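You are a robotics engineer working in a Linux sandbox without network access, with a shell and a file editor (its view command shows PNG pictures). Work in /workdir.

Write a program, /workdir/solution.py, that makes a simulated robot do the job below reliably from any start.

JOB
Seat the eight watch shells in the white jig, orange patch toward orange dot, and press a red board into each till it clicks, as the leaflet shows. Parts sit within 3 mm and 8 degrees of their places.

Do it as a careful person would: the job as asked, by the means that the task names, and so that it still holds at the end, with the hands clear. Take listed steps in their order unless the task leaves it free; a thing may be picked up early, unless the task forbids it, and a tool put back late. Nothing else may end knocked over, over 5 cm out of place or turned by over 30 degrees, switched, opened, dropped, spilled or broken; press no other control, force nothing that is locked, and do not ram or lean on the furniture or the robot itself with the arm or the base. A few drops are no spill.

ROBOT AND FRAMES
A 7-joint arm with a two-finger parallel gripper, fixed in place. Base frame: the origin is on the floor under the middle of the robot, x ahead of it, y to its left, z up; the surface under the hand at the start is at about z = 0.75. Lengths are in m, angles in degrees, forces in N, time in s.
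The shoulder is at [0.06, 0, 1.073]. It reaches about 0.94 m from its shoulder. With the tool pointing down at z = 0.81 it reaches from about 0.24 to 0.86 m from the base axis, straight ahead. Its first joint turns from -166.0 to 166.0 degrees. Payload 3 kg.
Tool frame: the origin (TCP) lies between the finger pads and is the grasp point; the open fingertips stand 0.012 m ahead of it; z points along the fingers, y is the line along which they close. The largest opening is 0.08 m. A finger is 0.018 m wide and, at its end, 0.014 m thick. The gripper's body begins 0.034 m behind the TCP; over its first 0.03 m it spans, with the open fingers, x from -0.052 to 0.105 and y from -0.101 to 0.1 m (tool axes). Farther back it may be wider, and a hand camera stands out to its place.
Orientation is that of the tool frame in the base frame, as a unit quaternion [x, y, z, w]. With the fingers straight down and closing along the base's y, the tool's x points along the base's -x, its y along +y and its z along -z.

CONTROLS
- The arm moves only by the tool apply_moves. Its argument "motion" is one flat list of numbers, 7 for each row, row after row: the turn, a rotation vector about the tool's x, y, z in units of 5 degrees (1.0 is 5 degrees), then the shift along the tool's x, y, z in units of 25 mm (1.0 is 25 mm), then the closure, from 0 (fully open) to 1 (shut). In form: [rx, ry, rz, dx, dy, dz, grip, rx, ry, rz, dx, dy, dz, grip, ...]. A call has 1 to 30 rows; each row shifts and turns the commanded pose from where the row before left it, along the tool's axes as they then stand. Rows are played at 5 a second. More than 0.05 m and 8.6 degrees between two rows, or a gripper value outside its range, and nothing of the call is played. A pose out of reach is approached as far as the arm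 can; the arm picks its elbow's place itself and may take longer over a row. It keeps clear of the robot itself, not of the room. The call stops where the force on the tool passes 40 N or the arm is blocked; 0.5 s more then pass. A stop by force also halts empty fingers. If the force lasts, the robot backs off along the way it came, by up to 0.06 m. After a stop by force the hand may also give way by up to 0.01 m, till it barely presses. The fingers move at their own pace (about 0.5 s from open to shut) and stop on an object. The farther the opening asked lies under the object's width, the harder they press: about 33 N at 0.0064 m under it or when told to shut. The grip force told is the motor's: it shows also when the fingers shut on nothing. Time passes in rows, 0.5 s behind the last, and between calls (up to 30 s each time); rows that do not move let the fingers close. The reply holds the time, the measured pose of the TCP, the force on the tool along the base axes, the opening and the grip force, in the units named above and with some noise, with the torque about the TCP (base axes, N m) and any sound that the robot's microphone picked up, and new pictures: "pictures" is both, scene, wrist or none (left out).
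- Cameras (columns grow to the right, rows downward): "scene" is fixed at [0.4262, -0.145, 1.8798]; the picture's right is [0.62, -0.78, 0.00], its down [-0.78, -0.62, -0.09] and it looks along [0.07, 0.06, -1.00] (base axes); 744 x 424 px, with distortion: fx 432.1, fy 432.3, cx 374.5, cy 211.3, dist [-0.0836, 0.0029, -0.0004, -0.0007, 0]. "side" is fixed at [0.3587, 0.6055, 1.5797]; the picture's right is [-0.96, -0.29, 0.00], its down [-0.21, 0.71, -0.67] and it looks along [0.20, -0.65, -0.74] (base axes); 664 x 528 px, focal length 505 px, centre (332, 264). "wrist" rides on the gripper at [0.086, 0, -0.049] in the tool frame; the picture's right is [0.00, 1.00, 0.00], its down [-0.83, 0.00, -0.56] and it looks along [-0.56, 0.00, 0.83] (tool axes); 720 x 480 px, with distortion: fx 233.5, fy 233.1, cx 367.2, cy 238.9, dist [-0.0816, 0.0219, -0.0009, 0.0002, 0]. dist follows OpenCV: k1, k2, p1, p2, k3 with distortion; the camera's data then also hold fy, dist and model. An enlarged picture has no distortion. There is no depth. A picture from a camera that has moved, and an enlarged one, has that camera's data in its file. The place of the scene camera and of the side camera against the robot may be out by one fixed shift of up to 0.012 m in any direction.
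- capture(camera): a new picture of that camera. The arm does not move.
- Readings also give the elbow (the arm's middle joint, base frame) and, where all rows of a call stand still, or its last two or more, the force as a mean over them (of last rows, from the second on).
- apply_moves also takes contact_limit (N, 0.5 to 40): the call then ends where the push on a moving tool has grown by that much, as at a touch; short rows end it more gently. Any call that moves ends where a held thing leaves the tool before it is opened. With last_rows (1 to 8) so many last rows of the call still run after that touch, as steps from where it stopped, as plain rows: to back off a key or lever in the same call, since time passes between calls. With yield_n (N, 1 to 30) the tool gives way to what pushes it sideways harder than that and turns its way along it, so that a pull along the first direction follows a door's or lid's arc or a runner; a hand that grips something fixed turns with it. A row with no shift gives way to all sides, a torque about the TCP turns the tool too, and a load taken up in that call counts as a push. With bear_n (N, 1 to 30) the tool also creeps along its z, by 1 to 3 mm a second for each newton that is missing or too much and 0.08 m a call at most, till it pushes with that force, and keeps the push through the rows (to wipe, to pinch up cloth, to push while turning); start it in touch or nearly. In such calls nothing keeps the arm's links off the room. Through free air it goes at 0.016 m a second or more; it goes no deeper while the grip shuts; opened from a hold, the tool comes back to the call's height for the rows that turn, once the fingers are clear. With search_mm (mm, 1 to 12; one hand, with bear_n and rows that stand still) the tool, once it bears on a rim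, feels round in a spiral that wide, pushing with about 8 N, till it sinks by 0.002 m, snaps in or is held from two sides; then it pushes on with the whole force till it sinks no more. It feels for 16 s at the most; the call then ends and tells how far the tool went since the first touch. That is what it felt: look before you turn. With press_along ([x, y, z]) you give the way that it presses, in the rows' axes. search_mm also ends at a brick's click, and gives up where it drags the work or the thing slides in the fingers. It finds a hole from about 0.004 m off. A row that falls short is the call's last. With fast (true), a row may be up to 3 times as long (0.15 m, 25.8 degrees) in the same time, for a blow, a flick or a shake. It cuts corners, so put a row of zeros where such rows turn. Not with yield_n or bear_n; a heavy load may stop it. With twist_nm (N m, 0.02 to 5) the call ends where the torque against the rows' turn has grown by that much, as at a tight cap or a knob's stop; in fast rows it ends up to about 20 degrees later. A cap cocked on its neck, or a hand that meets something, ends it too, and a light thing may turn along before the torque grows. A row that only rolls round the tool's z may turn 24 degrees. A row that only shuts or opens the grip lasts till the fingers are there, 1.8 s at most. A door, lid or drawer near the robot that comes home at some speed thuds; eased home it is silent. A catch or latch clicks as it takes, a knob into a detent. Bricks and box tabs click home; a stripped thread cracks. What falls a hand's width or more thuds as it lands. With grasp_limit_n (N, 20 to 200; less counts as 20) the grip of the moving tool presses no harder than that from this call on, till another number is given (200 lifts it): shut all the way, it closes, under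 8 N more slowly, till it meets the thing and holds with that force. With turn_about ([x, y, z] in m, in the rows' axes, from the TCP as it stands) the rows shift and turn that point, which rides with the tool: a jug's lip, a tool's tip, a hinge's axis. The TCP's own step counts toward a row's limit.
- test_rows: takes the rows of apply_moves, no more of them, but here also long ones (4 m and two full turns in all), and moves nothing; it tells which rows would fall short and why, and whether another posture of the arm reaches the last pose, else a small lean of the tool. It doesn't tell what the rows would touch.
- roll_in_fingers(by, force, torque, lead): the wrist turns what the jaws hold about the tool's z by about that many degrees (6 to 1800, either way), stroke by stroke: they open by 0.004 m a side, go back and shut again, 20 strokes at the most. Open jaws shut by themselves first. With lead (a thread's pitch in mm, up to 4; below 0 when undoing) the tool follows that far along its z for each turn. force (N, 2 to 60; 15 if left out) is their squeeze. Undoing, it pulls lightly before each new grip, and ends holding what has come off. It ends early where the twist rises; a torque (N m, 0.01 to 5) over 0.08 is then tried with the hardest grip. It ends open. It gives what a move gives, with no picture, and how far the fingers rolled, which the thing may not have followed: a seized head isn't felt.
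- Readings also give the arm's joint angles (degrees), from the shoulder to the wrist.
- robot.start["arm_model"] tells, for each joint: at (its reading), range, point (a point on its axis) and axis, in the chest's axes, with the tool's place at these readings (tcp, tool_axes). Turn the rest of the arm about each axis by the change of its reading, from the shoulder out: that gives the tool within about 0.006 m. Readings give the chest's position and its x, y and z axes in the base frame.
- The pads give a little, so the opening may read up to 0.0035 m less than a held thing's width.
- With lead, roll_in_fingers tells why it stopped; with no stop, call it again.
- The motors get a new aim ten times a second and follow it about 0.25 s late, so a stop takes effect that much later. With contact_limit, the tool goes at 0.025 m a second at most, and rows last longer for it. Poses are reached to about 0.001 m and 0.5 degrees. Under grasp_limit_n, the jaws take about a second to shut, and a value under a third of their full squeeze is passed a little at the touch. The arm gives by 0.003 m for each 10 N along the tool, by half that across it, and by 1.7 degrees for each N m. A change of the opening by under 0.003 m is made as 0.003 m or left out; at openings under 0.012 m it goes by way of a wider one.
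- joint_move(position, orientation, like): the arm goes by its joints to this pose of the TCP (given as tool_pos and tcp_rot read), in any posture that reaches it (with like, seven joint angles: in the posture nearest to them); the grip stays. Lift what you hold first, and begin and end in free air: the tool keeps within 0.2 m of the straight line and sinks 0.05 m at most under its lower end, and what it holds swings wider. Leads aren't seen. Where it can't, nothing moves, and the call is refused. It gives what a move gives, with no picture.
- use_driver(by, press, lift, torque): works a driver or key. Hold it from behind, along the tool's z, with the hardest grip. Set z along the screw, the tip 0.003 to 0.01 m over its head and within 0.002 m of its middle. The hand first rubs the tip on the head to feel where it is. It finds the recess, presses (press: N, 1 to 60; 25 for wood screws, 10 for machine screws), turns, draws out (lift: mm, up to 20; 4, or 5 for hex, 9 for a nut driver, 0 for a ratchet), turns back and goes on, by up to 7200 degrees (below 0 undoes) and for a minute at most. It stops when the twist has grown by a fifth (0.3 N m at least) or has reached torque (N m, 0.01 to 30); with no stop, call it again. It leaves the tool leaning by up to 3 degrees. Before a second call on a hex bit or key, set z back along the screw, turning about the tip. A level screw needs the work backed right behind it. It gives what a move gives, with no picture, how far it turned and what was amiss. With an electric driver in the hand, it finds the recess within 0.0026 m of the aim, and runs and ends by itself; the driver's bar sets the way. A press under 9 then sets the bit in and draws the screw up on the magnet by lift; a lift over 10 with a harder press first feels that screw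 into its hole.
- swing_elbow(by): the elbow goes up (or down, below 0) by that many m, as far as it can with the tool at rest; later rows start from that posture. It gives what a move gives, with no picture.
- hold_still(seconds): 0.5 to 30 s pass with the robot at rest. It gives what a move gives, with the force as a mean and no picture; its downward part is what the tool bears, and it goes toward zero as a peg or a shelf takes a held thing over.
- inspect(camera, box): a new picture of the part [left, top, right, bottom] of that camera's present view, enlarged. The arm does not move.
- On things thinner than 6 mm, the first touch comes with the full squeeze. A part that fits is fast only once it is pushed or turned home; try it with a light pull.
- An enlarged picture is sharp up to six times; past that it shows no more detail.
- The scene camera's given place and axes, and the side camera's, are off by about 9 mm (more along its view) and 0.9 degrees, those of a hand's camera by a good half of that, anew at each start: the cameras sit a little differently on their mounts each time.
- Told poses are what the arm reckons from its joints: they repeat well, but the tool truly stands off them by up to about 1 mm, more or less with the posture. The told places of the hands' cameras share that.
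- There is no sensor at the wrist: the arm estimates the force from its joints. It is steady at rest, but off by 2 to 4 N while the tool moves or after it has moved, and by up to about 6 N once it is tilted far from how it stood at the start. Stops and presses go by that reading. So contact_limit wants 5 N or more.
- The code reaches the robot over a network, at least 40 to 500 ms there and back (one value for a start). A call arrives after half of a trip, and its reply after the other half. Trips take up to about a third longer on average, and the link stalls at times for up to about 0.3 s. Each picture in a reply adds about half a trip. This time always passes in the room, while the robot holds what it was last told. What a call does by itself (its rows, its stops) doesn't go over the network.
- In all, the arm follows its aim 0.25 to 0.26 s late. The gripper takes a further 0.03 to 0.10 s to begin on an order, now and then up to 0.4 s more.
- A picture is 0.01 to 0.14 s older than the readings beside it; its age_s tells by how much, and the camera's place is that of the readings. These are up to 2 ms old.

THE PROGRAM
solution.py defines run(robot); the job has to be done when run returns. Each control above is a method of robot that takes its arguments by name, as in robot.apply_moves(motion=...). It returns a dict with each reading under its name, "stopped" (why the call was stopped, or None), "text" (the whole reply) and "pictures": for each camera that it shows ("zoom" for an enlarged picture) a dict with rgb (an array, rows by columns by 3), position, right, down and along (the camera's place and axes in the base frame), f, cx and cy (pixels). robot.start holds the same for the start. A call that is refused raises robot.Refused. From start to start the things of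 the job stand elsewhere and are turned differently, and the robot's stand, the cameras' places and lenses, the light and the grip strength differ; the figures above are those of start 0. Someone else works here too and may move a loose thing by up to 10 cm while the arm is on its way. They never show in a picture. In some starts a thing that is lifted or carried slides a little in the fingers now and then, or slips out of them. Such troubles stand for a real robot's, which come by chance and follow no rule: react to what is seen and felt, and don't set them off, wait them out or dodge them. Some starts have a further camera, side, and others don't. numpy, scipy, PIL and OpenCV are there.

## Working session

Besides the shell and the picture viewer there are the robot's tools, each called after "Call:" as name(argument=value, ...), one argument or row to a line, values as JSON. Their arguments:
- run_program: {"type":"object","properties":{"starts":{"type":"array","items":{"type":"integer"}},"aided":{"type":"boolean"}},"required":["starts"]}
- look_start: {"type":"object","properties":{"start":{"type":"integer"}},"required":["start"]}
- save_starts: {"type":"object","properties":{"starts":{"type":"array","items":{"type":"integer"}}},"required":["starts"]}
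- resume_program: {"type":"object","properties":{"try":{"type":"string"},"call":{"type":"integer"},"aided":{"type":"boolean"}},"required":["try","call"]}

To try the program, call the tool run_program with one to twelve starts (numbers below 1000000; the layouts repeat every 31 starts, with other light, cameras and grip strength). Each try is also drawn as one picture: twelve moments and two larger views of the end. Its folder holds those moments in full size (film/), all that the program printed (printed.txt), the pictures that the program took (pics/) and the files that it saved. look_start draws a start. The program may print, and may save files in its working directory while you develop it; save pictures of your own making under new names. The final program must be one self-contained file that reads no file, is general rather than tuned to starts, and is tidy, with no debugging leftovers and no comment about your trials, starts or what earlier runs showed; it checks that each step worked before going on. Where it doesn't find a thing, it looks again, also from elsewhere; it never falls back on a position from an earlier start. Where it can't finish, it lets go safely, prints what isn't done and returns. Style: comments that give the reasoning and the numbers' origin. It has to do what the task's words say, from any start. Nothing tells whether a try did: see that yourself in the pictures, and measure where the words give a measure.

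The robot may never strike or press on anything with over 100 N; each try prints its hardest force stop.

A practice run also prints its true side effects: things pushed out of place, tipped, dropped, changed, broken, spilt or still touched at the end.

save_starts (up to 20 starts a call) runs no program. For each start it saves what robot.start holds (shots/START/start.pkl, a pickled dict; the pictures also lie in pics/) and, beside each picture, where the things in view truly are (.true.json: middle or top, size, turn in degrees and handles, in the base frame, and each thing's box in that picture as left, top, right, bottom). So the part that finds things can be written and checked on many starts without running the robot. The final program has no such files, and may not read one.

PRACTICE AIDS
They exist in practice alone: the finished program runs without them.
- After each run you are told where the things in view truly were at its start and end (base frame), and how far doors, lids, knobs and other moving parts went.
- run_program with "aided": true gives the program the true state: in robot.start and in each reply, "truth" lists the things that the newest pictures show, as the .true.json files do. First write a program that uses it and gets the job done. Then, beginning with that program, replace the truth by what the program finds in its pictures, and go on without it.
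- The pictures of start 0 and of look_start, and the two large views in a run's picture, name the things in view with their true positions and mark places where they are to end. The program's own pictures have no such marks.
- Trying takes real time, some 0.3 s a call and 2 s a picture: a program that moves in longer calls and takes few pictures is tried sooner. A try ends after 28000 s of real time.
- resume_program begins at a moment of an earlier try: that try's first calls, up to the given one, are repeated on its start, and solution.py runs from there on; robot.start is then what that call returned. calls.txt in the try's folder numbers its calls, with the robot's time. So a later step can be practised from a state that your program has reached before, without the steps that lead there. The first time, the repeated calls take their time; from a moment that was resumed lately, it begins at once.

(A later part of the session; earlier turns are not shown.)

```bash
cd /workdir && ls && ls src dev && ls runs | tail -30 && wc -l src/*.py && cat mk.sh
```

```text
dev
mk.sh
pics
runs
shots
solution.py
src
src_011
src_027
src_033
src_038
start0
dev:
base.py
c317.py
cal.py
call.py
cp.py
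cv.py
cw.py
cx.py
debug.py
dots.png
ds.pkl
ds.py
dv.py
dv2.py
e1.py
e2.py
e3.py
e4.py
e5.py
e6.py
e7.py
e8.py
ed.py
ed9.py
exp1.py
fh.py
fitm.py
ga.py
gs.py
joint.py
k9.py
lf.py
lf2.py
mc.py
mc2.py
mc3.py
mc4.py
mc5.py
mc6.py
mc7.py
mont.py
ov.py
pc.py
po.py
sol.py
sol_old.py
sv.py
t1.py
t10.py
t11.py
t2.py
t3.py
t4.py
t5.py
t6.py
t6b.py
t7.py
t7p.py
t8.py
t9.py
tb.py
tb2.py
tb3.py
tv.py
wl.sh
x.png

src:
a_vision.py
b_arm.py
c_place.py
d_job.py
039_start30
039_start311
039_start312
039_start313
039_start315
039_start316
039_start317
039_start318
039_start319
039_start320
040_start16
040_start22
040_start30
040_start317
041_start30
041_start317
041_start341
041_start345
041_start352
041_start353
041_start354
041_start355
041_start356
041_start357
041_start367
041_start371
042_start30
042_start317
042_start367
042_start371
  418 src/a_vision.py
  239 src/b_arm.py
  355 src/c_place.py
  570 src/d_job.py
 1582 total
#!/bin/sh
# mk.sh [extra files]: builds solution.py
cd /workdir; cat src/a_vision.py src/b_arm.py src/c_place.py src/d_job.py > dev/sol.py; cat dev/sol.py "$@" > solution.py; python3 -m py_compile solution.py && wc -l dev/sol.py; rm -rf __pycache__
```

```bash
cd /workdir && cat src/a_vision.py
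```

```text
"""Seat eight watch shells in the jig and press a red board into each.

The order is the leaflet's: a shell into the far left nest, its board, seven
more shells, seven more boards. A board's battery ends on the side away from
the orange dot.

The wrist camera is first calibrated on the jig's dots. Parts are then found by
fitting their edges in enlarged pictures, again before each grip, and once more
in the fingers, so that a moved or slid part costs no accuracy. A board is only
1 mm thick and can't be pinched off the table; it is carried, with the lightest
grip, by its battery, which stands up on stiff leads.

Boards that lie on the jig are cleared off first, and eased out where they are
wedged between the nests. A part that can't be taken the way it has to go in
(too far, tilted, hemmed in) is put on a free spot and taken anew. After any
mishap the table is surveyed again, and the job goes on from what is seen.

Poses are 4 x 4 matrices, lengths in m and angles in degrees. The sizes of the
things were triangulated in calibrated close-ups.
"""
from collections import Counter
from dataclasses import dataclass
from itertools import permutations, product

import cv2
import numpy as np
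from numpy.linalg import inv, norm
from scipy.optimize import least_squares
from scipy.spatial.transform import Rotation

MM = 0.001
UP = np.array([0.0, 0.0, 1.0])
TABLE_Z = 0.75  # As told; the calibration measures it.


class Trouble(Exception):
    """A step did not work; the job goes on from what is seen next."""


# ---------------------------------------------------------------- geometry

def pose(rotation=np.eye(3), place=(0, 0, 0)):
    rotation, place = np.asarray(rotation, float), np.asarray(place, float)
    out = np.zeros(np.broadcast_shapes(rotation.shape[:-2], place.shape[:-1]) + (4, 4))
    out[..., :3, :3], out[..., :3, 3], out[..., 3, 3] = rotation, place, 1
    return out


def shift(x=0.0, y=0.0, z=0.0):
    return pose(place=(x, y, z))


def spin(axis, degrees):
    vector = np.multiply.outer(np.radians(degrees), np.eye(3)["xyz".index(axis)])
    return pose(Rotation.from_rotvec(vector).as_matrix())


def nudge(six):
    """The pose of a rotation vector (radians) and a shift."""
    return pose(Rotation.from_rotvec(six[:3]).as_matrix(), six[3:])


def carry(frames, points):
    """Points (n x 3) given in one or many frames, in the frames' parent."""
    return np.asarray(points) @ np.swapaxes(frames[..., :3, :3], -1, -2) + frames[..., None, :3, 3]


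def unit(vectors):
    return vectors / np.maximum(norm(vectors, axis=-1, keepdims=True), 1e-12)


def dot(a, b):
    return np.sum(a * b, axis=-1)


def angle(a, b):
    return np.degrees(np.arccos(np.clip(dot(unit(a), unit(b)), -1, 1)))


def heading(vectors):
    return np.degrees(np.arctan2(vectors[..., 1], vectors[..., 0]))


def tilt(frames):
    return angle(frames[..., :3, 2], UP)


def levelled(frame):
    return shift(*frame[:3, 3]) @ spin("z", heading(frame[:3, 0]))


def apart(a, b):
    """The distance and the angle between two poses."""
    turn = Rotation.from_matrix(a[:3, :3].T @ b[:3, :3])
    return norm(a[:3, 3] - b[:3, 3]), np.degrees(turn.magnitude())


def lattice(xs, ys, zs):
    """All points with these coordinates, which are in mm."""
    return np.array(list(product(xs, ys, zs)), float) * MM


# ---------------------------------------------------------------- pictures

class View:
    """A picture with its camera; `correction` leads from its told pose to its true one."""

    def __init__(self, picture, correction=np.eye(4)):
        self.rgb = np.asarray(picture["rgb"], np.float32)
        axes = np.column_stack([picture[key] for key in ("right", "down", "along")])
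        self.told = pose(Rotation.from_matrix(axes).as_matrix(), picture["position"])
        self.pose = self.told @ correction
        self.focal = np.array([picture["f"], picture.get("fy", picture["f"])])
        self.centre = np.array([picture["cx"], picture["cy"]])
        self.dist = np.array(picture.get("dist", np.zeros(5)), float)
        self.size = np.array(self.rgb.shape[1::-1])
        self.fingers = np.zeros(self.rgb.shape[:2], np.float32)  # 1 where they hide the view.

    def project(self, points):
        local = (points - self.pose[:3, 3]) @ self.pose[:3, :3]
        # Clipping sends what is beside or behind the camera far out of the picture.
        x, y = (np.clip(local[..., i] / np.maximum(local[..., 2], 1e-6), -3, 3) for i in (0, 1))
        k1, k2, p1, p2, k3 = self.dist
        r2 = x * x + y * y
        gain = 1 + r2 * (k1 + r2 * (k2 + r2 * k3))
        bent = [x * gain + 2 * p1 * x * y + p2 * (r2 + 2 * x * x),
                y * gain + 2 * p2 * x * y + p1 * (r2 + 2 * y * y)]
        return np.stack(bent, -1) * self.focal + self.centre

    def on_plane(self, pixels, z):
        """Where the rays of these pixels meet the level plane at z."""
        bent = ((np.asarray(pixels, float) - self.centre) / self.focal).reshape(-1, 1, 2)
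        flat = cv2.undistortPointsIter(bent, np.eye(3), self.dist, None, None,
                                       (cv2.TERM_CRITERIA_COUNT, 20, 0)).reshape(-1, 2)
        rays = np.column_stack([flat, np.ones(len(flat))]) @ self.pose[:3, :3].T
        return self.pose[:3, 3] + rays * (z - self.pose[2, 3]) / np.minimum(rays[:, 2:], -1e-3)

    def shows(self, points, border=2):
        pixels = self.project(points)
        return np.all((pixels >= border) & (pixels < self.size - border), axis=-1)

    def scale(self, point):
        """Pixels for each metre at this point."""
        return self.focal[0] / max((point - self.pose[:3, 3]) @ self.pose[:3, 2], 0.03)


def sample(image, pixels):
    return cv2.remap(image, pixels.astype(np.float32), None, cv2.INTER_LINEAR,
                     borderMode=cv2.BORDER_REPLICATE)


def colours(rgb):
    """Masks of the colours at the work place, as ratios so that shade doesn't matter."""
    r, g, b = np.moveaxis(rgb + 4.0, -1, 0)
    pale = np.maximum(g, b) < 1.25 * r  # White under any cast; the table has 1.4 even in glare.
    blue = ~pale & (b > 1.45 * g)       # The table has about 1.1, tray and mat 1.7 or more.
    return {"pale": pale, "blue": blue, "table": ~pale & ~blue & (g > 1.25 * r),
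            "red": (r > 1.35 * g) & (r > g + 14) & (b > 0.85 * g),
            "orange": (r > 1.6 * b) & (r > 1.2 * g) & (g > 1.05 * b) & (r > 50)}


def blobs(mask, least):
    """The pixels (column, row) of each patch of at least so many, the largest first."""
    _, labels, stats, _ = cv2.connectedComponentsWithStats(mask.astype(np.uint8))
    order = 1 + np.argsort(-stats[1:, cv2.CC_STAT_AREA])
    return [np.argwhere(labels == i)[:, ::-1] for i in order if stats[i, cv2.CC_STAT_AREA] >= least]


def peaks(score, spacing, least, most):
    """The highest points (column, row) of an image, at least `spacing` pixels apart."""
    score, found = score.astype(np.float32), []
    while len(found) < most:
        _, value, _, where = cv2.minMaxLoc(score)
        if value <= least:
            break
        found.append(np.array(where))
        cv2.circle(score, where, int(spacing), float(least) - 1, -1)
    return found


# ---------------------------------------------------------------- the parts

# Weights on red, green and blue that are higher inside an edge than outside it.
RED, NOT_RED, ORANGE, BRIGHT = (1, -1, 0), (-1, 1, 0), (1, 0, -1), (0.6, 0.4, 0)
OUTLINE, BOLD, FINE = range(3)


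def polygon_edges(corners, top, foot, tint, role, spacing=1.0):
    """Samples along an anticlockwise polygon (mm): x, y, top, foot, normal, tint, role."""
    corners, rows = np.array(corners, float), []
    for a, b in zip(corners, np.roll(corners, -1, axis=0)):
        count = max(1, int(norm(b - a) / spacing))
        along = unit(b - a)
        rows += [[*(a + (b - a) * (i + 0.5) / count), top, foot, along[1], -along[0], *tint, role]
                 for i in range(count)]
    return rows


def box_edges(x, y, length, width, *rest):
    corners = np.array([(-1, -1), (1, -1), (1, 1), (-1, 1)]) * (length / 2, width / 2)
    return polygon_edges(corners + (x, y), *rest)


def disc_edges(x, y, radius, z, tint, count):
    turns = np.arange(count) * 2 * np.pi / count
    return [[x + radius * c, y + radius * s, z, z, c, s, *tint, FINE]
            for c, s in zip(np.cos(turns), np.sin(turns))]


class Kind:
    """A sort of part. Its frame lies in the middle of its underside, with the jig's axes
    when it is seated.

    edges: what is fitted in pictures. mark: a patch of colour (place, tint, radius) that
    leads the search. handle: points of what the pads take; grip_at: its middle, which is to
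    lie grip_depth ahead of the TCP. grips: closing axis, width and cost, the one that it is
    put in with first. play: the gap at each open finger. pitch: the hand's, for the best view
    of it. body: points on its hull. seat_z: its height over the nest's floor.
    """

    def seen_edges(self, eye, rough):
        """Points, normals and tints of the edges to fit from `eye` (in the part's frame)."""
        points, role = self.edges[:, :3] * MM, self.edges[:, 9]
        normals = np.column_stack([self.edges[:, 4:6], np.zeros(len(points))])
        facing = dot(eye - points, normals) > 0
        # A raised block meets its ground at its foot on the near side, at its top on the far one.
        points[facing, 2] = self.edges[facing, 3] * MM
        # Fine marks would be mixed up from afar; the near outline is blurred by the side face.
        use = role != FINE if rough else ~(facing & (role == OUTLINE))
        use &= ~self.hidden(points, normals, eye)
        return points[use], normals[use], self.edges[use, 6:9]


class Shell(Kind):
    """38 x 32 x 9.2 mm with an opening of 33.6 x 27.6; the patch lies toward -x."""
    name = "shell"
    edges = np.array(
        box_edges(0, 0, 26.75, 20.75, 3.2, 3.2, BRIGHT, BOLD, 1.2)      # Grey floor.
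        + box_edges(-8.58, 0, 7.8, 12.05, 3.43, 3.43, ORANGE, BOLD)     # Patch.
        + [row for x, y in product((-16.23, 16.23), (-13.23, 13.23))    # Brass screws.
           for row in disc_edges(x, y, 0.74, 9.15, BRIGHT, 10)])
    mark = np.array([-8.0, 0, 3.5]) * MM, ORANGE, 3 * MM
    handle = np.vstack([lattice(range(-15, 16, 2), (-16, 16), range(2, 10)),
                        lattice((-19, 19), range(-11, 12, 2), range(2, 10))])
    grip_at, grip_depth = np.array([0, 0, 7.0]) * MM, 7.2 * MM  # The tips stay 2.2 mm up.
    grips = [((0, 1, 0), 32 * MM, 0), ((1, 0, 0), 38 * MM, 30)]
    body = lattice(np.linspace(-18, 18, 13), np.linspace(-15, 15, 11), (0, 9.3))
    play, pitch, seat_z = 3 * MM, 0, 0.0

    def hidden(self, points, normals, eye):
        """What lies behind the near wall."""
        at_rim = points + (eye - points) * (9.2 * MM - points[:, 2:]) / (eye[2] - points[:, 2:])
        return (points[:, 2] < 9 * MM) & np.any(abs(at_rim[:, :2]) > (16.2 * MM, 13.2 * MM), axis=1)


class Board(Kind):
    """31.5 x 25.5 x 1 mm; the battery stands beyond +x and leans out, the motor lies beyond -y."""
    name = "board"
    pieces = np.array([(-1.7, 1.73, 5.15, 5.15, 1.97),      # x, y, length, width, top: black chip,
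                       (-12.46, -0.87, 2.73, 11.35, 2.67),  # long socket,
                       (-1.91, -4.05, 15.6, 3.8, 2.55),     # gold row,
                       (-1.8, -9.6, 6.95, 2.75, 2.6),       # short socket,
                       (7.64, -6.7, 3.05, 2.68, 1.6),       # small chip,
                       (5.2, -23.0, 8.0, 8.0, 5.2)])        # motor.
    edges = np.array(
        polygon_edges([(-15.83, -12.83), (15.83, -12.83), (15.83, 12.83), (-11.0, 12.83),
                       (-15.83, 8.0)], 0.95, 0.5, RED, OUTLINE, 1.2)
        + [row for piece in pieces[:-1] for row in box_edges(*piece, 1, NOT_RED, BOLD, 1.1)]
        + box_edges(11.16, 5.16, 3.6, 4.5, 2.68, 2.68, NOT_RED, FINE)   # Silver can.
        + disc_edges(-13.2, -10.23, 1.46, 1.1, NOT_RED, 12)             # Gold rings and a pad.
        + disc_edges(12.23, 10.2, 1.46, 1.1, NOT_RED, 12)
        + disc_edges(-7.44, -11.13, 0.82, 1.1, NOT_RED, 6)
        + [row for x, y in ((-6.87, 10.55), (4.24, 10.55), (8.68, 10.55), (-2.42, 8.38), (-9.1, -9.2))
           for row in box_edges(x, y, 0.96, 1.7, 1.1, 1.1, NOT_RED, FINE)]  # Small white marks.
        + [row for x, y in ((-2.03, 10.9), (-8.7, 4.33), (-8.7, -0.1), (2.45, 2.12), (11.33, -8.8))
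           for row in box_edges(x, y, 1.7, 0.96, 1.1, 1.1, NOT_RED, FINE)])
    mark = np.array([1.0, 1.5, 1.0]) * MM, RED, 9 * MM
    motor = np.array([5.0, -22.0, 3.0]) * MM
    battery = shift(26.3 * MM, 0, 11.5 * MM) @ spin("z", 6) @ spin("y", 14)  # 3.6 x 16 x 19 mm.
    handle = carry(battery, lattice((-1.8, 1.8), range(-8, 9, 2), np.arange(-9, 9.5, 1.0)))
    grip_at, grip_depth = carry(battery, [(0, 0, 5 * MM)])[0], 3 * MM  # The tips clear a shell's rim.
    # Held by its edges the battery swivels at a touch, so that grip only serves to fetch it.
    grips = [(battery[:3, 0], 3.6 * MM, 0), (battery[:3, 1], 16 * MM, 100)]
    body = np.vstack([lattice(np.linspace(-15, 15, 11), np.linspace(-12, 12, 9), (0, 2.8)),
                      lattice((2, 5, 8), range(-27, -11, 3), (5.5,)),   # Motor and its leads.
                      lattice((15, 18, 21), (-2, 2), (7,)),             # Battery leads.
                      carry(battery, lattice((-1.8, 1.8), np.linspace(-8, 8, 6), (-9, -3, 3, 9.5)))])
    play, pitch = 4.5 * MM, 12
    seat_z = 4.7 * MM  # It lies at 5.1 mm and clicks down to 4.3.

    def hidden(self, points, normals, eye):
        """Edges with no red to be seen beside them, for a piece or the battery in the way."""
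        beside = points + np.where(self.edges[:, 9:] == OUTLINE, -0.4, 0.4) * MM * normals
        heights = np.array([1, 1.5, 1.9, 2.5, 3.8, 5])[:, None, None] * MM
        rays = (beside + (eye - beside) * (heights - beside[:, 2:]) / (eye[2] - beside[:, 2:])) / MM
        covered = np.any(abs(rays[0, :, :2]) > (15.8, 12.8), axis=1)
        for x, y, length, width, top in self.pieces:
            covered |= np.all(abs(rays - (x, y, 0)) < (length / 2, width / 2, top), axis=2).any(axis=0)
        points, eye = carry(inv(self.battery), points), carry(inv(self.battery), [eye])[0]
        crossing = points + (eye - points) * points[:, :1] / (points[:, :1] - max(eye[0], 1e-6))
        return covered | ((eye[0] > 0) & (abs(crossing[:, 1]) < 9.5 * MM) & (crossing[:, 2] < 13 * MM))


SHELL, BOARD = Shell(), Board()
BOARD_TOP = 2.8 * MM  # Its highest pieces, which take the press.
CATCHES = 5.1 * MM    # How high it lies in its shell before the click.
# Shares of edges met: a right pose in plain view has over 0.7, a wrong one under 0.35.
FAIR_FIT, GOOD_FIT = 0.5, 0.7


def refine(view, kind, frame, reaches=(2.5, 1.5, 1.1, 0.6, 0.45, 0.45)):
    """Draw a pose onto the edges in an enlarged picture, seeking them within ever smaller
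    reaches (mm). Gives the share of edges that were met, and the pose."""
    share = 0.0
    for reach in reaches:
        eye = (inv(frame) @ view.pose)[:3, 3]
        points, normals, tints = kind.seen_edges(eye, rough=reach > 1)
        if eye[2] < 0.2 * norm(eye) or len(points) < 30:
            return 0.0, frame
        pixels = view.project(carry(frame, points))
        inside = view.shows(carry(frame, points)) & (sample(view.fingers, pixels[None])[0] < 0.5)
        along = unit(view.project(carry(frame, points + 1e-4 * np.cross(UP, normals))) - pixels)
        across = np.column_stack([-along[:, 1], along[:, 0]])
        per_mm = view.scale(frame[:3, 3]) * MM
        step = max(reach * per_mm, 3.0) / 12
        soft = cv2.GaussianBlur(view.rgb, (0, 0), max(0.8, step))
        lines = pixels[:, None] + across[:, None] * step * np.arange(-14, 15)[:, None]
        profile = dot(sample(soft, lines), tints[:, None])
        fall = profile[:, :-2] - profile[:, 2:]
        crests = fall[:, 1:-1] * (fall[:, 1:-1] >= np.maximum(fall[:, :-2], fall[:, 2:]))
        best = 1 + np.argmax(crests * np.exp(-(np.arange(-12, 13) / 16) ** 2), axis=1)
        before, top, after = (fall[np.arange(len(best)), best + i] for i in (-1, 0, 1))
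        vertex = np.clip((after - before) / np.maximum(2 * (2 * top - before - after), 1e-6), -1, 1)
        found = pixels + across * ((best - 13 + vertex) * step)[:, None]
        clear = inside & (top >= np.maximum(before, after))
        clear &= top > max(0.2 * np.percentile(top, 75), 0.8)
        # Gauss-Newton with Cauchy weights; the damping (mm, and 20 mm for a radian) holds
        # what a picture barely tells.
        for _ in range(4):
            to_camera = inv(view.pose) @ frame
            local = carry(to_camera, points)
            flat = local[:, :2] / local[:, 2:]
            miss = dot(found - flat * view.focal - view.centre, across)
            slope = np.column_stack([across, -dot(across, flat)]) * view.focal[0] / local[:, 2:]
            slope = slope @ to_camera[:3, :3]
            jacobian = np.hstack([np.cross(points, slope), slope])
            weighted = jacobian.T * clear / (1 + (miss / (2.5 * step)) ** 2) ** 2
            damping = np.diag(np.repeat([20.0, 1 / MM], 3) * per_mm) ** 2 * 0.02 * reach ** 2
            frame = frame @ nudge(np.linalg.solve(weighted @ jacobian + damping, weighted @ miss))
        met = clear & (abs(miss) < max(0.12 * per_mm, 0.8))
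        share = met.sum() / max(inside.sum(), 0.65 * len(points))
    return share, frame


def best_fit(fits):
    return max(fits, key=lambda fit: fit[0])


# Turns to try in a search: every 12 degrees about the vertical, level and tilted all round.
SEARCH_TURNS = np.concatenate(
    [spin("z", way) @ spin("y", lean) @ spin("z", np.arange(0, 360, 12) - way)
     for lean, ways in ((0, 1), (16, 6), (32, 10)) for way in np.arange(ways) * 360 / ways])


def search(view, kind, near, within):
    """The best fit (share, pose) of a part in any turn, up to `within` from a point."""
    place, tint, radius = kind.mark
    shrink = min(1.0, 1 / (view.scale(near) * 0.6 * MM))  # Down to 0.6 mm a pixel.
    per_metre = view.scale(near) * shrink
    small = cv2.resize(view.rgb, None, fx=shrink, fy=shrink, interpolation=cv2.INTER_AREA)
    glow = np.clip(small @ np.float32(tint) / (small.mean(axis=2) + 20) - 0.12, 0, 0.25)
    glow = cv2.GaussianBlur(glow, (0, 0), radius * per_metre, borderType=cv2.BORDER_CONSTANT)
    rows, columns = np.indices(glow.shape)
    middle = view.project(near) * shrink
    glow[np.hypot(columns - middle[0], rows - middle[1]) > (within + 0.01) * per_metre] = 0
    small = cv2.GaussianBlur(small, (0, 0), 0.7 * MM * per_metre)
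    points, normals, tints = (a[::2] for a in kind.seen_edges(UP, rough=True))
    offsets = lattice(np.arange(-6, 6.1, 1.5), np.arange(-6, 6.1, 1.5), [0])[:, :2] * per_metre
    fits = [(0.0, None)]
    for peak in peaks(glow, 0.025 * per_metre, max(0.01, 0.4 * glow.max()), 3):
        anchor = view.on_plane([(peak + 0.5) / shrink], near[2] + place[2])[0]
        frames = shift(*anchor) @ SEARCH_TURNS @ shift(*-place)
        inner, outer = (view.project(carry(frames, points + side * MM * normals)) * shrink - 0.5
                        for side in (-1, 1))
        scores = np.array([
            np.tanh(np.einsum("fpc,pc->fp", sample(small, inner + offset)
                              - sample(small, outer + offset), tints) / 30).mean(axis=1)
            for offset in offsets])
        tried = []
        for index in np.argsort(-scores.max(axis=0)):
            if any(apart(frames[index], other)[1] < 25 for other in tried):
                continue
            tried.append(frames[index])
            move = view.pose[:3, :2] @ offsets[np.argmax(scores[:, index])] / per_metre
            fits.append(refine(view, kind, shift(*move) @ frames[index]))
            if len(tried) == 10 or fits[-1][0] > GOOD_FIT:
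                break
        if best_fit(fits)[0] > FAIR_FIT:
            break
    frame = best_fit(fits)[1]
    if frame is not None:
        # A flat thing looks nearly the same with its normal mirrored in the line of sight.
        sight = unit(view.pose[:3, 3] - frame[:3, 3]) @ frame[:3, :3]
        mirror = unit(np.cross(UP, sight)) * 2 * np.radians(angle(UP, sight))
        fits += [refine(view, kind, frame @ nudge([*turn, 0, 0, 0])) for turn in (0 * UP, mirror)]
        fits.append(refine(view, kind, best_fit(fits)[1]))  # The distance settles slowest.
    return best_fit(fits)


def locate(view, kind, guess, within):
    """The pose of a part that should be about at `guess`, or None."""
    fits = [refine(view, kind, guess), refine(view, kind, guess, (0.9, 0.7, 0.6, 0.45, 0.45))]
    for rise in (0, -4, 4, -8, 8):  # A search counts on the height, which a slide changes.
        if best_fit(fits)[0] < (FAIR_FIT if rise else GOOD_FIT):
            fits.append(search(view, kind, guess[:3, 3] + rise * MM * UP, within))
    share, frame = best_fit(fits)
    return frame if share > FAIR_FIT and apart(frame, guess)[0] < within else None
```

```bash
cd /workdir && cat src/b_arm.py
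```

```text
# ---------------------------------------------------------------- the arm

SHOULDER = np.array([0.06, 0.0, 1.073])
DOWN = spin("y", 180)  # The fingers point down and the camera is on the side of -x.
FULL_OPENING = 0.08
TIP = 0.012            # From the TCP to the fingertips.
GRIP_FORCE = 20        # The least there is.
TOUCH_FORCE = 9        # Well over the force reading's error of 4 N.


def ramp(values):
    return np.maximum(values, 0)


def wrapped(degrees):
    return (degrees + 180) % 360 - 180


def posture(tools):
    """With the elbow up: the reach to spare and about the wrist's three joint angles, the last
    one from the middle of its range. The lengths are those of robot.start["arm_model"]."""
    upper_arm, forearm_length, kink, offset, hand = 0.3266, 0.3928, np.radians(12.1), 0.088, 0.207
    x, y, z = (tools[..., :3, i] for i in range(3))
    knuckle = tools[..., :3, 3] - hand * z - SHOULDER
    aside = ahead = unit(np.cross(z, np.cross(UP, knuckle)))
    for _ in range(4):  # The forearm's line and the wrist's place depend on each other.
        wrist = knuckle - offset * aside
        span, out = norm(wrist, axis=-1), unit(wrist * (1, 1, 0))
        cosine = (span ** 2 + forearm_length ** 2 - upper_arm ** 2) / (2 * span * forearm_length)
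        slope = (np.arcsin(wrist[..., 2] / span) - np.arccos(np.clip(cosine, -1, 1)) - kink)[..., None]
        forearm = out * np.cos(slope) + UP * np.sin(slope)
        # A nearly straight wrist could roll any way; it is taken to stay as it usually is.
        aside = unit(forearm - dot(forearm, z)[..., None] * z
                     + ramp(0.3 - dot(forearm, ahead))[..., None] * ahead)
    twist = np.degrees(np.arctan2(dot(aside, y), -dot(aside, x)))
    return (upper_arm + forearm_length - span, angle(aside, ahead), 90 - angle(forearm, ahead),
            wrapped(twist + 45))


def strain(tools):
    """How awkward these poses are for the arm. It is infinite out of reach and near the joints'
    ends: a bend of -33 degrees and a twist of 164, which is less certain with a straight wrist."""
    spare, roll, bend, twist = posture(tools)
    twist = abs(twist) + 1.5 * ramp(20 - bend)
    cost = 1500 * ramp(0.025 - spare) + ramp(22 - bend) + 0.3 * ramp(roll - 45) + 2 * ramp(twist - 140)
    return np.where((spare > 0.002) & (bend > -20) & (roll < 100) & (twist < 161), cost, np.inf)


def handy(tool):
    """A pose to look from, drawn toward the shoulder and turned as far as the arm needs."""
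    inward = unit((SHOULDER - tool[:3, 3]) * (1, 1, 0))
    pulls, turns = np.array(list(product(np.arange(0, 0.3, 0.01), range(-40, 41, 10)))).T
    tools = pose(spin("z", turns)[:, :3, :3] @ tool[:3, :3], tool[:3, 3] + np.outer(pulls, inward))
    return tools[np.argmin(strain(tools) + 300 * pulls + abs(turns))]


def lean_and_yaw(tool):
    """A tool's turn as a lean (rotation vector) that follows a turn about the vertical."""
    lean = unit(np.cross(-UP, tool[:3, 2])) * np.radians(angle(-UP, tool[:3, 2]))
    return lean, heading(-Rotation.from_rotvec(-lean).apply(tool[:3, 0]))


def line(a, b, step, least=1):
    """Poses on the straight way from a to b, each within a row's limits of the one before."""
    (lean_a, yaw_a), (lean_b, yaw_b) = lean_and_yaw(a), lean_and_yaw(b)
    turn = wrapped(yaw_b - yaw_a)
    turning = abs(turn) + np.degrees(norm(lean_b - lean_a))
    count = int(np.ceil(max(least, apart(a, b)[0] / step, turning / 8)))
    parts = np.arange(1, count + 1) / count
    leans = Rotation.from_rotvec(lean_a + np.outer(parts, lean_b - lean_a)).as_matrix()
    places = a[:3, 3] + np.outer(parts, b[:3, 3] - a[:3, 3])
    return list(pose(leans, places) @ spin("z", yaw_a + parts * turn) @ DOWN)


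def twist_evenly(route):
    """The route with the tool so turned that the last joint goes evenly from its first angle
    to its final one, and so never through the gap in its range."""
    twists = posture(route)[3]
    return route @ spin("z", np.linspace(twists[0], twists[-1], len(route)) - twists)


def finger_points(opening):
    """The fingers are 18 mm wide and 14 thick at the tips; behind the TCP they slant outward."""
    one = np.vstack([lattice(np.linspace(-9, 9, 7), np.linspace(0, 14 + 0.45 * ramp(-z), 6), [z])
                     for z in (12, 8, 4, 0, -6, -12, -20, -28)]) + (0, opening / 2, 0)
    return np.vstack([one, one * (1, -1, 1)])


HAND_POINTS = np.vstack([
    lattice(np.linspace(-21, 21, 8), np.linspace(-102, 102, 35), [-32]),    # Underside, 2 mm spare.
    lattice((-27, 27), np.linspace(-104, 104, 27), [-44]),
    lattice((-34, 0, 34), np.linspace(-104, 104, 15), (-60, -100)),
    lattice([-54], np.linspace(-104, 104, 15), (-60, -100)),                # Cable.
    lattice(np.linspace(68, 107, 7), np.linspace(-17, 17, 6), (-34, -66)),  # Camera.
    lattice((-65, 0, 65), (-65, 0, 65), (-120, -200, -290))])               # Wrist.


class Arm:
    """Moves, grip and wrist camera, in poses of the base frame."""

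    def __init__(self, robot):
        self.robot, self.reading = robot, robot.start
        self.aim = self.tool  # Rows go on from the commanded pose, so it is kept track of.
        self.closure = 1 - self.opening / FULL_OPENING
        self.clicked = False  # Whether a click has been heard since this was last cleared.
        self.first_picture = robot.start["pictures"]["wrist"]
        self.mount = inv(self.tool) @ View(self.first_picture).told
        self.correction = np.eye(4)

    @property
    def tool(self):
        return pose(Rotation.from_quat(self.reading["tcp_rot"]).as_matrix(), self.reading["tool_pos"])

    @property
    def opening(self):
        return self.reading["gripper_width"]

    @property
    def holding(self):
        return self.closure == 1 and self.opening > 1.5 * MM

    def follow(self, poses, pressing=False, **options):
        """Play rows through these poses; tells whether they ran to their end."""
        for first in range(0, len(poses), 30):
            batch, motion = poses[first:first + 30], []
            for a, b in zip([self.aim] + batch, batch):
                step = inv(a) @ b
                motion += [*Rotation.from_matrix(step[:3, :3]).as_rotvec(degrees=True) / 5,
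                           *step[:3, 3] / 0.025, np.clip(self.closure, 0, 1)]
            self.reading = self.robot.apply_moves(motion=[float(v) for v in motion], **options)
            self.clicked |= any(word in str(self.reading.get("heard")) for word in ("snap", "click"))
            self.aim = batch[-1]
            if self.reading["stopped"] or "out of reach" in self.reading["text"]:
                self.aim = self.tool
                return False
            if not pressing:
                # The tool scatters by 0.3 mm round its aim, so one reading only counts for a
                # half; a larger gap is no scatter.
                gap = inv(self.aim) @ self.tool
                weight = 1 if norm(gap[:3, 3]) > 1.5 * MM else 1 / 2
                self.aim = self.aim @ nudge(
                    weight * np.r_[Rotation.from_matrix(gap[:3, :3]).as_rotvec(), gap[:3, 3]])
        return True

    def run_through(self, corners, step=0.035):
        """Go through free air from pose to pose. The still row at the end steadies pictures."""
        goal = corners[-1]
        for _ in range(3):
            rows = [row for a, b in zip([self.aim, *corners], corners) for row in line(a, b, step)]
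            if not self.follow(rows + [goal]):
                raise Trouble(self.reading["stopped"] or "the way leads out of reach")
            distance, turn = apart(self.tool, goal)
            if distance < 1.5 * MM and turn < 1.5:
                return
            corners = [goal]
        raise Trouble("the arm doesn't get to its place")

    def move(self, goal, step=0.012):
        self.run_through([goal], step)

    def settle(self, goal):
        """Come down to a pose, anew until the tool's scatter sideways happens to be small."""
        for _ in range(5):
            self.run_through([shift(z=2.5 * MM) @ goal, goal], 4 * MM)
            if norm((self.tool - goal)[:2, 3]) < 0.35 * MM:
                break

    def feel(self, goal, step=2 * MM, force=TOUCH_FORCE):
        """Go slowly until a touch; gives the way that was left."""
        self.follow(line(self.aim, goal, step), pressing=True, contact_limit=force)
        return apart(self.tool, goal)[0]

    def bear(self, touch, force):
        """Press down from the pose of first touch, until there is a click or that force."""
        self.move(shift(z=5 * MM) @ touch)
        idle = self.reading["ft_force"][2]
        for depth in np.arange(2, 20, 1.5) * MM:  # The arm gives by 1 mm for 2 to 4 N.
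            free = self.follow(line(self.aim, shift(z=-depth) @ touch, 1.6 * MM), pressing=True)
            if self.clicked or not free or self.reading["ft_force"][2] - idle > force:
                break

    def ease(self, force, turn, length):
        """Push what is held with a steady force and turn it slowly, until it has gone that far
        or stays put. A wedged part only creeps, by 0.2 mm and 0.6 degrees a second."""
        start, shut, turned, trail = self.tool, self.opening, 0.0, []
        while self.holding and len(trail) < 150 and apart(self.tool, start)[0] < length:
            if self.opening < shut + 0.6 * MM:  # A part that lags in its turn prises the jaws open.
                turned = min(turned + 1.5, norm(turn))
            lack = (force + self.reading["ft_force"]) / 4 * MM  # Arm and pads give 1 mm for 4 N.
            goal = pose(Rotation.from_rotvec(turned * unit(turn), degrees=True).as_matrix() @ start[:3, :3],
                        self.aim[:3, 3] + lack / max(1, norm(lack) / (2.5 * MM)))
            self.follow(line(self.aim, goal, MM, least=5), pressing=True)
            trail.append(np.r_[self.tool[:3, 3] / MM, turned])
            if len(trail) > 8 and norm(trail[-1] - trail[-9]) < 0.6:
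                break
        self.follow(line(self.aim, self.tool, 2 * MM), pressing=True)

    def open(self, opening, force=GRIP_FORCE):
        self.closure = 1 - opening / FULL_OPENING
        self.follow([self.aim] * 3, pressing=True, grasp_limit_n=force)

    def route(self, goal):
        """The straight way from here to a pose, with poses enough for the last joint's turn."""
        twist = abs(posture(goal)[3] - posture(self.aim)[3])
        return np.array([self.aim] + line(self.aim, goal, 0.025, twist / 6))

    def raise_elbow(self):
        """The arm leaves its elbow wherever a turn has put it, but `posture` counts on it up."""
        if abs(self.reading["joint angles"][2]) > 20:
            self.reading = self.robot.swing_elbow(by=0.3)
            self.aim = self.tool

    def unwind(self, goal):
        """Go by the joints to a pose near the start's height, in the usual posture."""
        like = [float(heading(goal[:3, 3] - SHOULDER)), -10, 0, 130, 0, 60, 0]
        self.reading = self.robot.joint_move(
            position=goal[:3, 3].tolist(), like=like,
            orientation=Rotation.from_matrix(goal[:3, :3]).as_quat().tolist())
        self.aim = self.tool

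    def picture(self):
        return View(self.robot.capture(camera="wrist")["pictures"]["wrist"], self.correction)

    def close_up(self, point, radius):
        """An enlarged picture of what lies within `radius` of a point."""
        view = View(self.first_picture)
        view.pose = self.tool @ self.mount @ self.correction
        # Pictures are 3 by 2, and a box under 120 x 80 pixels gains no detail.
        half = np.clip(radius * view.scale(point), 40, view.size[1] / 2) * np.array([1.5, 1])
        middle = np.clip(view.project(point), half, view.size - half)
        box = [int(v) for v in (*(middle - half), *(middle + half))]
        view = View(self.robot.inspect(camera="wrist", box=box)["pictures"]["zoom"], self.correction)
        for finger in np.split(finger_points(self.opening), 2):
            for piece in finger[finger[:, 2] >= 0], finger[finger[:, 2] <= 0]:
                outline = cv2.convexHull(view.project(carry(self.tool, piece)).astype(np.int32))
                cv2.fillConvexPoly(view.fingers, outline, 1)
        return view
```

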